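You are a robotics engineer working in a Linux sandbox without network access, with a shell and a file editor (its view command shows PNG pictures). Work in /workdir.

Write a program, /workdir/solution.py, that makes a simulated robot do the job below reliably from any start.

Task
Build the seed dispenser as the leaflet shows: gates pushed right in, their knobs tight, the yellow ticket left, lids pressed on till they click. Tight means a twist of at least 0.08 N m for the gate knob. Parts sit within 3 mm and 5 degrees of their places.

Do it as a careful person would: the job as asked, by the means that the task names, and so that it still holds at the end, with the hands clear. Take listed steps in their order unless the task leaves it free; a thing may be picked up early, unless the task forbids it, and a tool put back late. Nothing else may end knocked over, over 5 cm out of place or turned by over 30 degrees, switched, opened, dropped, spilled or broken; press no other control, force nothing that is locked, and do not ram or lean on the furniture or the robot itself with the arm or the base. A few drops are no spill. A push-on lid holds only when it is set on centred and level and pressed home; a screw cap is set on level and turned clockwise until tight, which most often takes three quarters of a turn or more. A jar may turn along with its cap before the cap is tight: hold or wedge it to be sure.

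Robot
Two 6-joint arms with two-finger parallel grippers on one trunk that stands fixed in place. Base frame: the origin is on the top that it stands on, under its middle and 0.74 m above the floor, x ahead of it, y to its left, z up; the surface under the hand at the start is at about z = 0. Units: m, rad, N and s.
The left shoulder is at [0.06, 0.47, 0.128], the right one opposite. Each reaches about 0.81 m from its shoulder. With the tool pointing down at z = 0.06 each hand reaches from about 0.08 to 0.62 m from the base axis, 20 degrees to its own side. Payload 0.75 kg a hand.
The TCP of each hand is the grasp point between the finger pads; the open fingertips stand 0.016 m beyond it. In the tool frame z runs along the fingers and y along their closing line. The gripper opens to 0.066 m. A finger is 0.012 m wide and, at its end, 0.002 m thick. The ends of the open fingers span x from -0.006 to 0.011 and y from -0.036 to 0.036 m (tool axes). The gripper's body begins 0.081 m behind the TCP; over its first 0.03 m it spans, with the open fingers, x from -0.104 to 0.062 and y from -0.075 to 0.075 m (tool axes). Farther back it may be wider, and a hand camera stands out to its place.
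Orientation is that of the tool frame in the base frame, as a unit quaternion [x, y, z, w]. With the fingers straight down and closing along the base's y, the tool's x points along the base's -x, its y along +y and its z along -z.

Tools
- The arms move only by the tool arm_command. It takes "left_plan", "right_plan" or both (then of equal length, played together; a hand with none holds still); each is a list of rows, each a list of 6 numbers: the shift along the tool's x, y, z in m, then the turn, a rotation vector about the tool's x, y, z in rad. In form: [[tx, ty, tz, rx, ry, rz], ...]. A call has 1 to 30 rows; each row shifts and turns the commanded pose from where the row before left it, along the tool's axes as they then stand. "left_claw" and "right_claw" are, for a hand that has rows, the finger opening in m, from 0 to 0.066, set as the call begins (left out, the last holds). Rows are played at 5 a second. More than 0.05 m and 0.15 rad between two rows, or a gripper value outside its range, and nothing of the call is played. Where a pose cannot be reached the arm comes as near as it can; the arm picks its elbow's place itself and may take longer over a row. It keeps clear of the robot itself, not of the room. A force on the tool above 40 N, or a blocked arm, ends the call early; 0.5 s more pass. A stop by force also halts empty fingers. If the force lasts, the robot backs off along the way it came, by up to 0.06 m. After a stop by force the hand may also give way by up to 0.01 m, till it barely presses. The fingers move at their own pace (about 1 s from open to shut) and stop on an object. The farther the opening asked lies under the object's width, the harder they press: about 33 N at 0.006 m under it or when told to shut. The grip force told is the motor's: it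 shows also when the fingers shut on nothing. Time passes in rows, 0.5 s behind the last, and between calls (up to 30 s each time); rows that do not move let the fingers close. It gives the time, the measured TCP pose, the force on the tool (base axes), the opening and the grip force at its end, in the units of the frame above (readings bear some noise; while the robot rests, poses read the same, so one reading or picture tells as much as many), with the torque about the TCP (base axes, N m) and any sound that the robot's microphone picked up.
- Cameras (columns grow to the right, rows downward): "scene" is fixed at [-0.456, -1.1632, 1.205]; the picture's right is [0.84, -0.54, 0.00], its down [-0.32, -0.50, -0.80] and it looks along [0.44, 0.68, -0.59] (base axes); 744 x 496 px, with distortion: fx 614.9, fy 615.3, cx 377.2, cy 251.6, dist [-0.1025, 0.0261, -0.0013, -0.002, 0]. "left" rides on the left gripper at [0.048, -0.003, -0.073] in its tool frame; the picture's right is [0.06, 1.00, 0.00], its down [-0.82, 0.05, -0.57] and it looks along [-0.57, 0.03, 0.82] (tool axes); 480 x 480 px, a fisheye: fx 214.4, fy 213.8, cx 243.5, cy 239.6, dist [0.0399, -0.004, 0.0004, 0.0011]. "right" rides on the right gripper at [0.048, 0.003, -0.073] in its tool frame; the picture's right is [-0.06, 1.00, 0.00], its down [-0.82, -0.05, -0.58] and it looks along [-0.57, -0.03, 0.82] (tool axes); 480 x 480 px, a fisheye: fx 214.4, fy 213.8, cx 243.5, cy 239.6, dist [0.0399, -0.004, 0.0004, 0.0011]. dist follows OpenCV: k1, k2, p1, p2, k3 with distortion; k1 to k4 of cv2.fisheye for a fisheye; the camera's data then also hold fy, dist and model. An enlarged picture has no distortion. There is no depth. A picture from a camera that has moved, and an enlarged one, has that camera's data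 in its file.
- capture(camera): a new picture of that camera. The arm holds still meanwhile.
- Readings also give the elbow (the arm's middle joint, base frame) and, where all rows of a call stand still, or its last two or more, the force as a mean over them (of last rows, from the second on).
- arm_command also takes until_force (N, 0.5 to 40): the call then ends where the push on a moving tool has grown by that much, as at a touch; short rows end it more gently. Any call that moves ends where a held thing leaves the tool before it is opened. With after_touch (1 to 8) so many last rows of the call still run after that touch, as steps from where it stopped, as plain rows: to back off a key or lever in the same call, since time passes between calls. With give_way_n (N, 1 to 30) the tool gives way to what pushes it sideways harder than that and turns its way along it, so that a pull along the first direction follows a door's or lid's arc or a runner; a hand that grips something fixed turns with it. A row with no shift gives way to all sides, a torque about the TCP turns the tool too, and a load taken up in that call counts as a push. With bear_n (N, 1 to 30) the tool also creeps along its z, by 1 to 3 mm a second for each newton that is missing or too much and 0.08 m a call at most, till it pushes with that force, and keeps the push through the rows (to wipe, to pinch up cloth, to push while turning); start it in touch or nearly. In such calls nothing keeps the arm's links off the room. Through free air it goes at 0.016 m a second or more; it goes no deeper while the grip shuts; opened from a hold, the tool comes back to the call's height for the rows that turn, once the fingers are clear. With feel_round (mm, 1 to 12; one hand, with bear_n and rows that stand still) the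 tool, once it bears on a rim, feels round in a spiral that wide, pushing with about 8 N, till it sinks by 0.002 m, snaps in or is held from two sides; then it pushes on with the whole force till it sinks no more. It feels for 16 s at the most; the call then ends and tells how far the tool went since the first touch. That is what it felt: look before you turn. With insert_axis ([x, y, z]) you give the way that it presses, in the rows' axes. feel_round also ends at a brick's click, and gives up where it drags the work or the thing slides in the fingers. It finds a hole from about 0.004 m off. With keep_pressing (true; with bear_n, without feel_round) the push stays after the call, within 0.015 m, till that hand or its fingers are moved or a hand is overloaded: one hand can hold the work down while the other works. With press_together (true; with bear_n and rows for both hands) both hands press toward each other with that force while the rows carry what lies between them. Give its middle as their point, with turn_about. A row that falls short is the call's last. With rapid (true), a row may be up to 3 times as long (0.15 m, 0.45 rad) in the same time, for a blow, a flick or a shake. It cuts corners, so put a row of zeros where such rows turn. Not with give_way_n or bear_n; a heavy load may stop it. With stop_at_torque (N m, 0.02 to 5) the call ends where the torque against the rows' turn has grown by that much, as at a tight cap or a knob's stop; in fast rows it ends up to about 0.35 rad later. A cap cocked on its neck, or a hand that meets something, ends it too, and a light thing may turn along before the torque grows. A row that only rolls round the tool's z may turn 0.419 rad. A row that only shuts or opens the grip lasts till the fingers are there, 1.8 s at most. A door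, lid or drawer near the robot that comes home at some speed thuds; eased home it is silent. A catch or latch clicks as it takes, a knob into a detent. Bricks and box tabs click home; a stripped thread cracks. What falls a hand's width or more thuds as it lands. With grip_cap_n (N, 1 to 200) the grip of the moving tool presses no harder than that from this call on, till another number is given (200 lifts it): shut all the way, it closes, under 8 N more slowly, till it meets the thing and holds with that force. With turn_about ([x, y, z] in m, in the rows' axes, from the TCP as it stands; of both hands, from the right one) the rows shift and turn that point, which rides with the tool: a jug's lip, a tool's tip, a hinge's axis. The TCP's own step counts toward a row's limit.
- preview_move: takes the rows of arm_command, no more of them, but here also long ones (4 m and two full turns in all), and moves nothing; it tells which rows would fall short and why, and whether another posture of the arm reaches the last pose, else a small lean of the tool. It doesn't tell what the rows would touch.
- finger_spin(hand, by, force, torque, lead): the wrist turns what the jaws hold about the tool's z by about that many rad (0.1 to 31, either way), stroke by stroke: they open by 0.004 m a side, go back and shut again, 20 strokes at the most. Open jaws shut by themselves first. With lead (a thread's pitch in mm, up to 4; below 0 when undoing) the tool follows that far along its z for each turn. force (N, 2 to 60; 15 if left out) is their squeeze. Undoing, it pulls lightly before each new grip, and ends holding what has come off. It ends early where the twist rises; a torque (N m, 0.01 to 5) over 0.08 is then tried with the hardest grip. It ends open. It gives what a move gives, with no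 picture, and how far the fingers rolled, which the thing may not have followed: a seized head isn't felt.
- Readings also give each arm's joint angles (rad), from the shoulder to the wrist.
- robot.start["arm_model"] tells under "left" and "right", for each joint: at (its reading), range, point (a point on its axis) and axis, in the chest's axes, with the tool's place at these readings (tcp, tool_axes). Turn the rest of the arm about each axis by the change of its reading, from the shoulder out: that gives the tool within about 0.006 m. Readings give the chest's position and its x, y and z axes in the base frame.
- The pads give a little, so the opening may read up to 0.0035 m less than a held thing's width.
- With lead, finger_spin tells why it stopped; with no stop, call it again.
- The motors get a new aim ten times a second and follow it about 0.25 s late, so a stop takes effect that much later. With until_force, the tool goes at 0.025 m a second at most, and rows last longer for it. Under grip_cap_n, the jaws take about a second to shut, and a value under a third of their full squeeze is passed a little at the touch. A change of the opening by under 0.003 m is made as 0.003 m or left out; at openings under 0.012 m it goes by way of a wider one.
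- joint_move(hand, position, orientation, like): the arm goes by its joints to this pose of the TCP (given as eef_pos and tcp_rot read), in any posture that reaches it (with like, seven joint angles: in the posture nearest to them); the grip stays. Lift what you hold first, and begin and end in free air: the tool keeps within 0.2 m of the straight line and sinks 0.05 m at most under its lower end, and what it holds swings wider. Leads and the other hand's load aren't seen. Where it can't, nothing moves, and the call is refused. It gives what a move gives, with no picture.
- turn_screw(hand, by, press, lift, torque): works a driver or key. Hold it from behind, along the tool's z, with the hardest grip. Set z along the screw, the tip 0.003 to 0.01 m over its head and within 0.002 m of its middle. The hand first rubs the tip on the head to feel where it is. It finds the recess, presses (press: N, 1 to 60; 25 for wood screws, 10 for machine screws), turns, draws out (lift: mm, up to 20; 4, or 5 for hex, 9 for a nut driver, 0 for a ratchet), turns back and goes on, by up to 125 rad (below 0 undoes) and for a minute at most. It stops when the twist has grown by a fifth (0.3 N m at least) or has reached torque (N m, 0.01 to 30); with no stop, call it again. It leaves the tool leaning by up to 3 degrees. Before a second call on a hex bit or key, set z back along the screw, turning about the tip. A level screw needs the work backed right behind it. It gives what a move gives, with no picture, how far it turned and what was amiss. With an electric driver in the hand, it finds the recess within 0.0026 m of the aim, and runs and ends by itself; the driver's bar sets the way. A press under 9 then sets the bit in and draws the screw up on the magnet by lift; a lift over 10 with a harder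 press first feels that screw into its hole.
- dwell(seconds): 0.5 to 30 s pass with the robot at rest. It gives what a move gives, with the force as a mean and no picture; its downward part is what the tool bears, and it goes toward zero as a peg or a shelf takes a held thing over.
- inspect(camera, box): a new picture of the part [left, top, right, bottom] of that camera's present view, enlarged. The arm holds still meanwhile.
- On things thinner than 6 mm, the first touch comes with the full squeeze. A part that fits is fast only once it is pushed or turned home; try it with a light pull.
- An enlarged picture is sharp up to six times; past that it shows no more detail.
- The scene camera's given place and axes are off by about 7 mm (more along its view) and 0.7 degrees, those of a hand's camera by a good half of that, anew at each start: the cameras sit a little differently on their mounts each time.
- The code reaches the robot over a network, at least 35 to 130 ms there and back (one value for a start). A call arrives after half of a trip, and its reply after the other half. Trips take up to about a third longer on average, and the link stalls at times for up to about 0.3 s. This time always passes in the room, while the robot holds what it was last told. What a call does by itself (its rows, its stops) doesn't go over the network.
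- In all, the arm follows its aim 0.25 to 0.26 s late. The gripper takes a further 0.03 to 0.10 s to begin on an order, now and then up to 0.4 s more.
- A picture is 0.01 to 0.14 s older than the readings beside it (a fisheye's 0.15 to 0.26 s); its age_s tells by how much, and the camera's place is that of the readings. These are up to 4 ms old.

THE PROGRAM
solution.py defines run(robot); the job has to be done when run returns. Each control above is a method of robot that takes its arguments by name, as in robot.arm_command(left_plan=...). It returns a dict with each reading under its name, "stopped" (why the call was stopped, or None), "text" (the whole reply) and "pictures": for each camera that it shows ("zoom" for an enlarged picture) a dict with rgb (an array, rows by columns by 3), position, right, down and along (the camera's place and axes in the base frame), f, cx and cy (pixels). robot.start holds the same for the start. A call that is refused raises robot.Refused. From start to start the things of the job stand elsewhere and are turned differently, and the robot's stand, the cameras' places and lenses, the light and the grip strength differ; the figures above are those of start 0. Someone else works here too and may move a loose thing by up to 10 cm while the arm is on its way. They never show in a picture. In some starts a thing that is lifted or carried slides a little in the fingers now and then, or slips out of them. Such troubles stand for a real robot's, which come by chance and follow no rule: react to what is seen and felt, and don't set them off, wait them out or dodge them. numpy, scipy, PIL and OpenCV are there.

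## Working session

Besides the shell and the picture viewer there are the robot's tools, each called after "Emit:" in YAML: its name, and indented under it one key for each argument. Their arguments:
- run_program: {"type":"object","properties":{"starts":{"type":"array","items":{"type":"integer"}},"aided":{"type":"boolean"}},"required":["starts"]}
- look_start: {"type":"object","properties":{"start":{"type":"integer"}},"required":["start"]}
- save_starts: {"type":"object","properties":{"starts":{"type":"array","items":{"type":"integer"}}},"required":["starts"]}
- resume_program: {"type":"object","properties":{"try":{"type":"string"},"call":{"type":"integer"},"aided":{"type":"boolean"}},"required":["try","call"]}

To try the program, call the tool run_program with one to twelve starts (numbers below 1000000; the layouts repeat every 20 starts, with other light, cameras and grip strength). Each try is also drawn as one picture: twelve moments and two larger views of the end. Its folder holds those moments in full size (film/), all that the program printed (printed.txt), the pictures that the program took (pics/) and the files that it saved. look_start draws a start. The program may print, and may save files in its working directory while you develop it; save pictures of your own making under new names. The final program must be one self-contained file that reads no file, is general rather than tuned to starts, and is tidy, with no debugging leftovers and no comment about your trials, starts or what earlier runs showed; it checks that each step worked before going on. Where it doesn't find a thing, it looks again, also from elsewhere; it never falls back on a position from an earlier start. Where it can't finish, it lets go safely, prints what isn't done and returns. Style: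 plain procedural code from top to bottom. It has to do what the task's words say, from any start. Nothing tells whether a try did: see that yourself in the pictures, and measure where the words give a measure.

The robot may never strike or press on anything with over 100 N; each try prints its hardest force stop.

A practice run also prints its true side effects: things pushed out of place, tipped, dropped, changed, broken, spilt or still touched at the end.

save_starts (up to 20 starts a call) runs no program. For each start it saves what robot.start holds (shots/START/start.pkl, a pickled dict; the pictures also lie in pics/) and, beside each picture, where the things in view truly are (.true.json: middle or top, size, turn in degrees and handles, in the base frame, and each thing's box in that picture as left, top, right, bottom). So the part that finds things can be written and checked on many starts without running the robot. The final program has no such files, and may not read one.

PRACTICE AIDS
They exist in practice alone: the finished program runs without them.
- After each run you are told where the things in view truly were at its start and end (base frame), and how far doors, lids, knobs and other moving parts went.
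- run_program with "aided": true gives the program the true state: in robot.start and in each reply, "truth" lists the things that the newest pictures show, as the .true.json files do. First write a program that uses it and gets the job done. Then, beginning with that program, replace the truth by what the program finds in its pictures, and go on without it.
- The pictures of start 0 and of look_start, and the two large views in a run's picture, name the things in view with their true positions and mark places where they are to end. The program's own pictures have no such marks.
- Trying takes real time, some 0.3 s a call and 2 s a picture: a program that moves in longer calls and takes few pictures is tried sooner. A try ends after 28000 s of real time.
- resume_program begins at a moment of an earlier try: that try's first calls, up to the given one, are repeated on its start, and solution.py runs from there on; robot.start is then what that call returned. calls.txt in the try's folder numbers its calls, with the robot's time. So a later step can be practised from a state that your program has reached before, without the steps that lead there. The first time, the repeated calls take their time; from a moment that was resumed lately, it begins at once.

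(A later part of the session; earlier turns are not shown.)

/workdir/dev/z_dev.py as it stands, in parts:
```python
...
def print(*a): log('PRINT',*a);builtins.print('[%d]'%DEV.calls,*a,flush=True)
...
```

View /workdir/runs/049_start110/film.png

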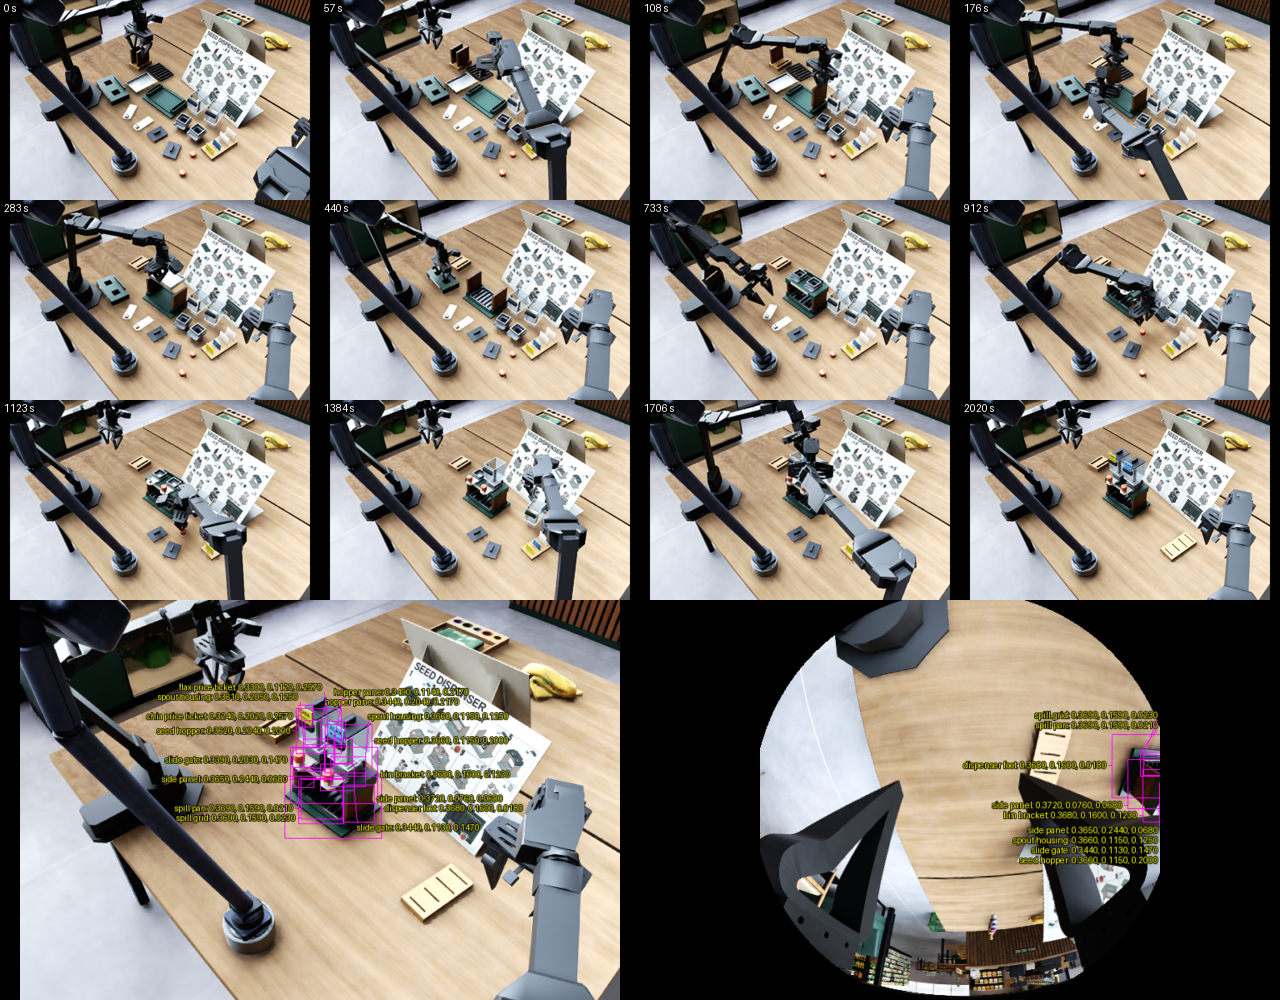

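```bash
cd /workdir && timeout 60 python - <<'E'
import glob, numpy as np
from PIL import Image, ImageDraw
# true end places in mm, copied from the reply of the run: foot x,y,turn; spouts; gates; yellow ticket; grid; pan
D={104:((421,96,-86),[(419,51),(412,141)],[(397,50),(390,139)],(375,138),(422,95),(422,96)),
105:((421,96,-93),[(414,51),(418,141)],[(392,52),(396,141)],(381,142),(422,95),(421,95)),
106:((408,106,-90),[(403,61),(404,151)],[(381,62),(382,151)],(367,151),(409,105),(409,106)),
107:((416,114,-93),[(408,69),(413,159)],[(386,70),(390,160)],(376,160),(416,113),(416,113)),
108:((422,113,-89),[(418,68),(416,158)],[(395,68),(393,158)],(380,157),(421,113),(422,112)),
109:((413,157,-92),[(407,112),(410,201)],[(385,113),(388,203)],(371,203),(414,156),(413,156)),
110:((368,160,-87),[(366,115),(361,205)],[(344,113),(339,203)],(324,202),(369,159),(369,159)),
111:((368,146,-94),[(360,102),(367,191)],[(337,103),(345,193)],(329,193),(370,145),(369,145)),
112:((409,139,-94),[(400,95),(407,185)],[(378,97),(385,187)],(368,187),(409,138),(409,139)),
113:((431,146,-89),[(426,101),(424,190)],[(404,101),(402,190)],(388,189),(432,144),(431,145)),
114:((374,146,-87),[(372,101),(367,191)],[(350,100),(345,190)],(328,189),(374,145),(374,146)),
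115:((415,91,-90),[(410,47),(410,137)],[(388,47),(388,137)],(372,137),(416,90),(415,91))}
for s,(f,sp,g,t,gr,pn) in D.items():
    print(s,'gate-spout',[round(float(np.hypot(*np.subtract(a,b))),1) for a,b in zip(sp,g)],'yellow left',t[1]>f[1],'grid off %.1f pan off %.1f'%(np.hypot(*np.subtract(gr,f[:2])),np.hypot(*np.subtract(pn,f[:2]))))
M=Image.new('RGB',(4*400,3*400))
for k,s in enumerate(D):
    im=Image.open(sorted(glob.glob('runs/049_start%d/film/11_*.png'%s))[0]).convert('RGB');w,h=im.size
    c=im.crop((int(w*.33),int(h*.14),int(w*.33+h*.56),int(h*.70))).resize((400,400),Image.LANCZOS)
    ImageDraw.Draw(c).text((4,4),str(s),fill=(255,0,255));M.paste(c,(400*(k%4),400*(k//4)))
M.save('/tmp/ends.png')
E
```

```text
104 gate-spout [22.0, 22.1] yellow left True grid off 1.4 pan off 1.0
105 gate-spout [22.0, 22.0] yellow left True grid off 1.4 pan off 1.0
106 gate-spout [22.0, 22.0] yellow left True grid off 1.4 pan off 1.0
107 gate-spout [22.0, 23.0] yellow left True grid off 1.0 pan off 1.0
108 gate-spout [23.0, 23.0] yellow left True grid off 1.0 pan off 1.0
109 gate-spout [22.0, 22.1] yellow left True grid off 1.4 pan off 1.0
110 gate-spout [22.1, 22.1] yellow left True grid off 1.4 pan off 1.4
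111 gate-spout [23.0, 22.1] yellow left True grid off 2.2 pan off 1.4
112 gate-spout [22.1, 22.1] yellow left True grid off 1.0 pan off 0.0
113 gate-spout [22.0, 22.0] yellow left True grid off 2.2 pan off 1.0
114 gate-spout [22.0, 22.0] yellow left True grid off 1.0 pan off 0.0
115 gate-spout [22.0, 22.0] yellow left True grid off 1.4 pan off 0.0
```

View /tmp/ends.png

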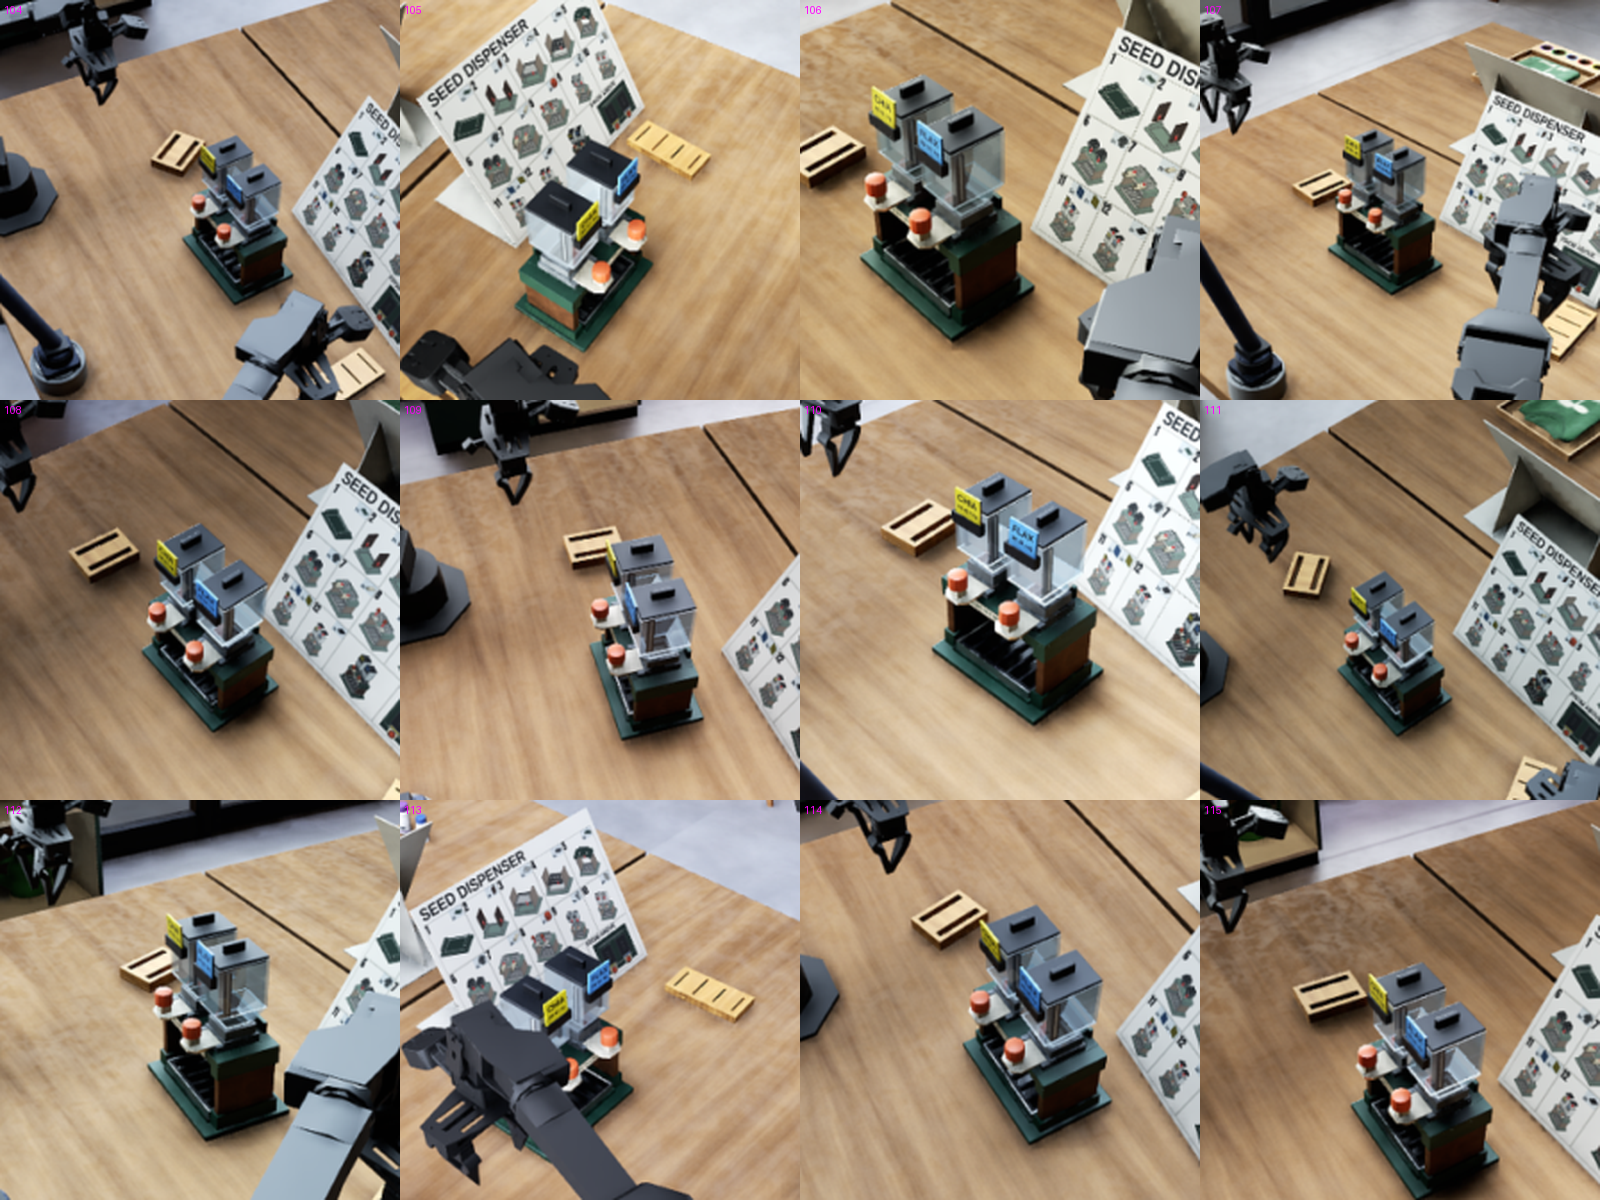

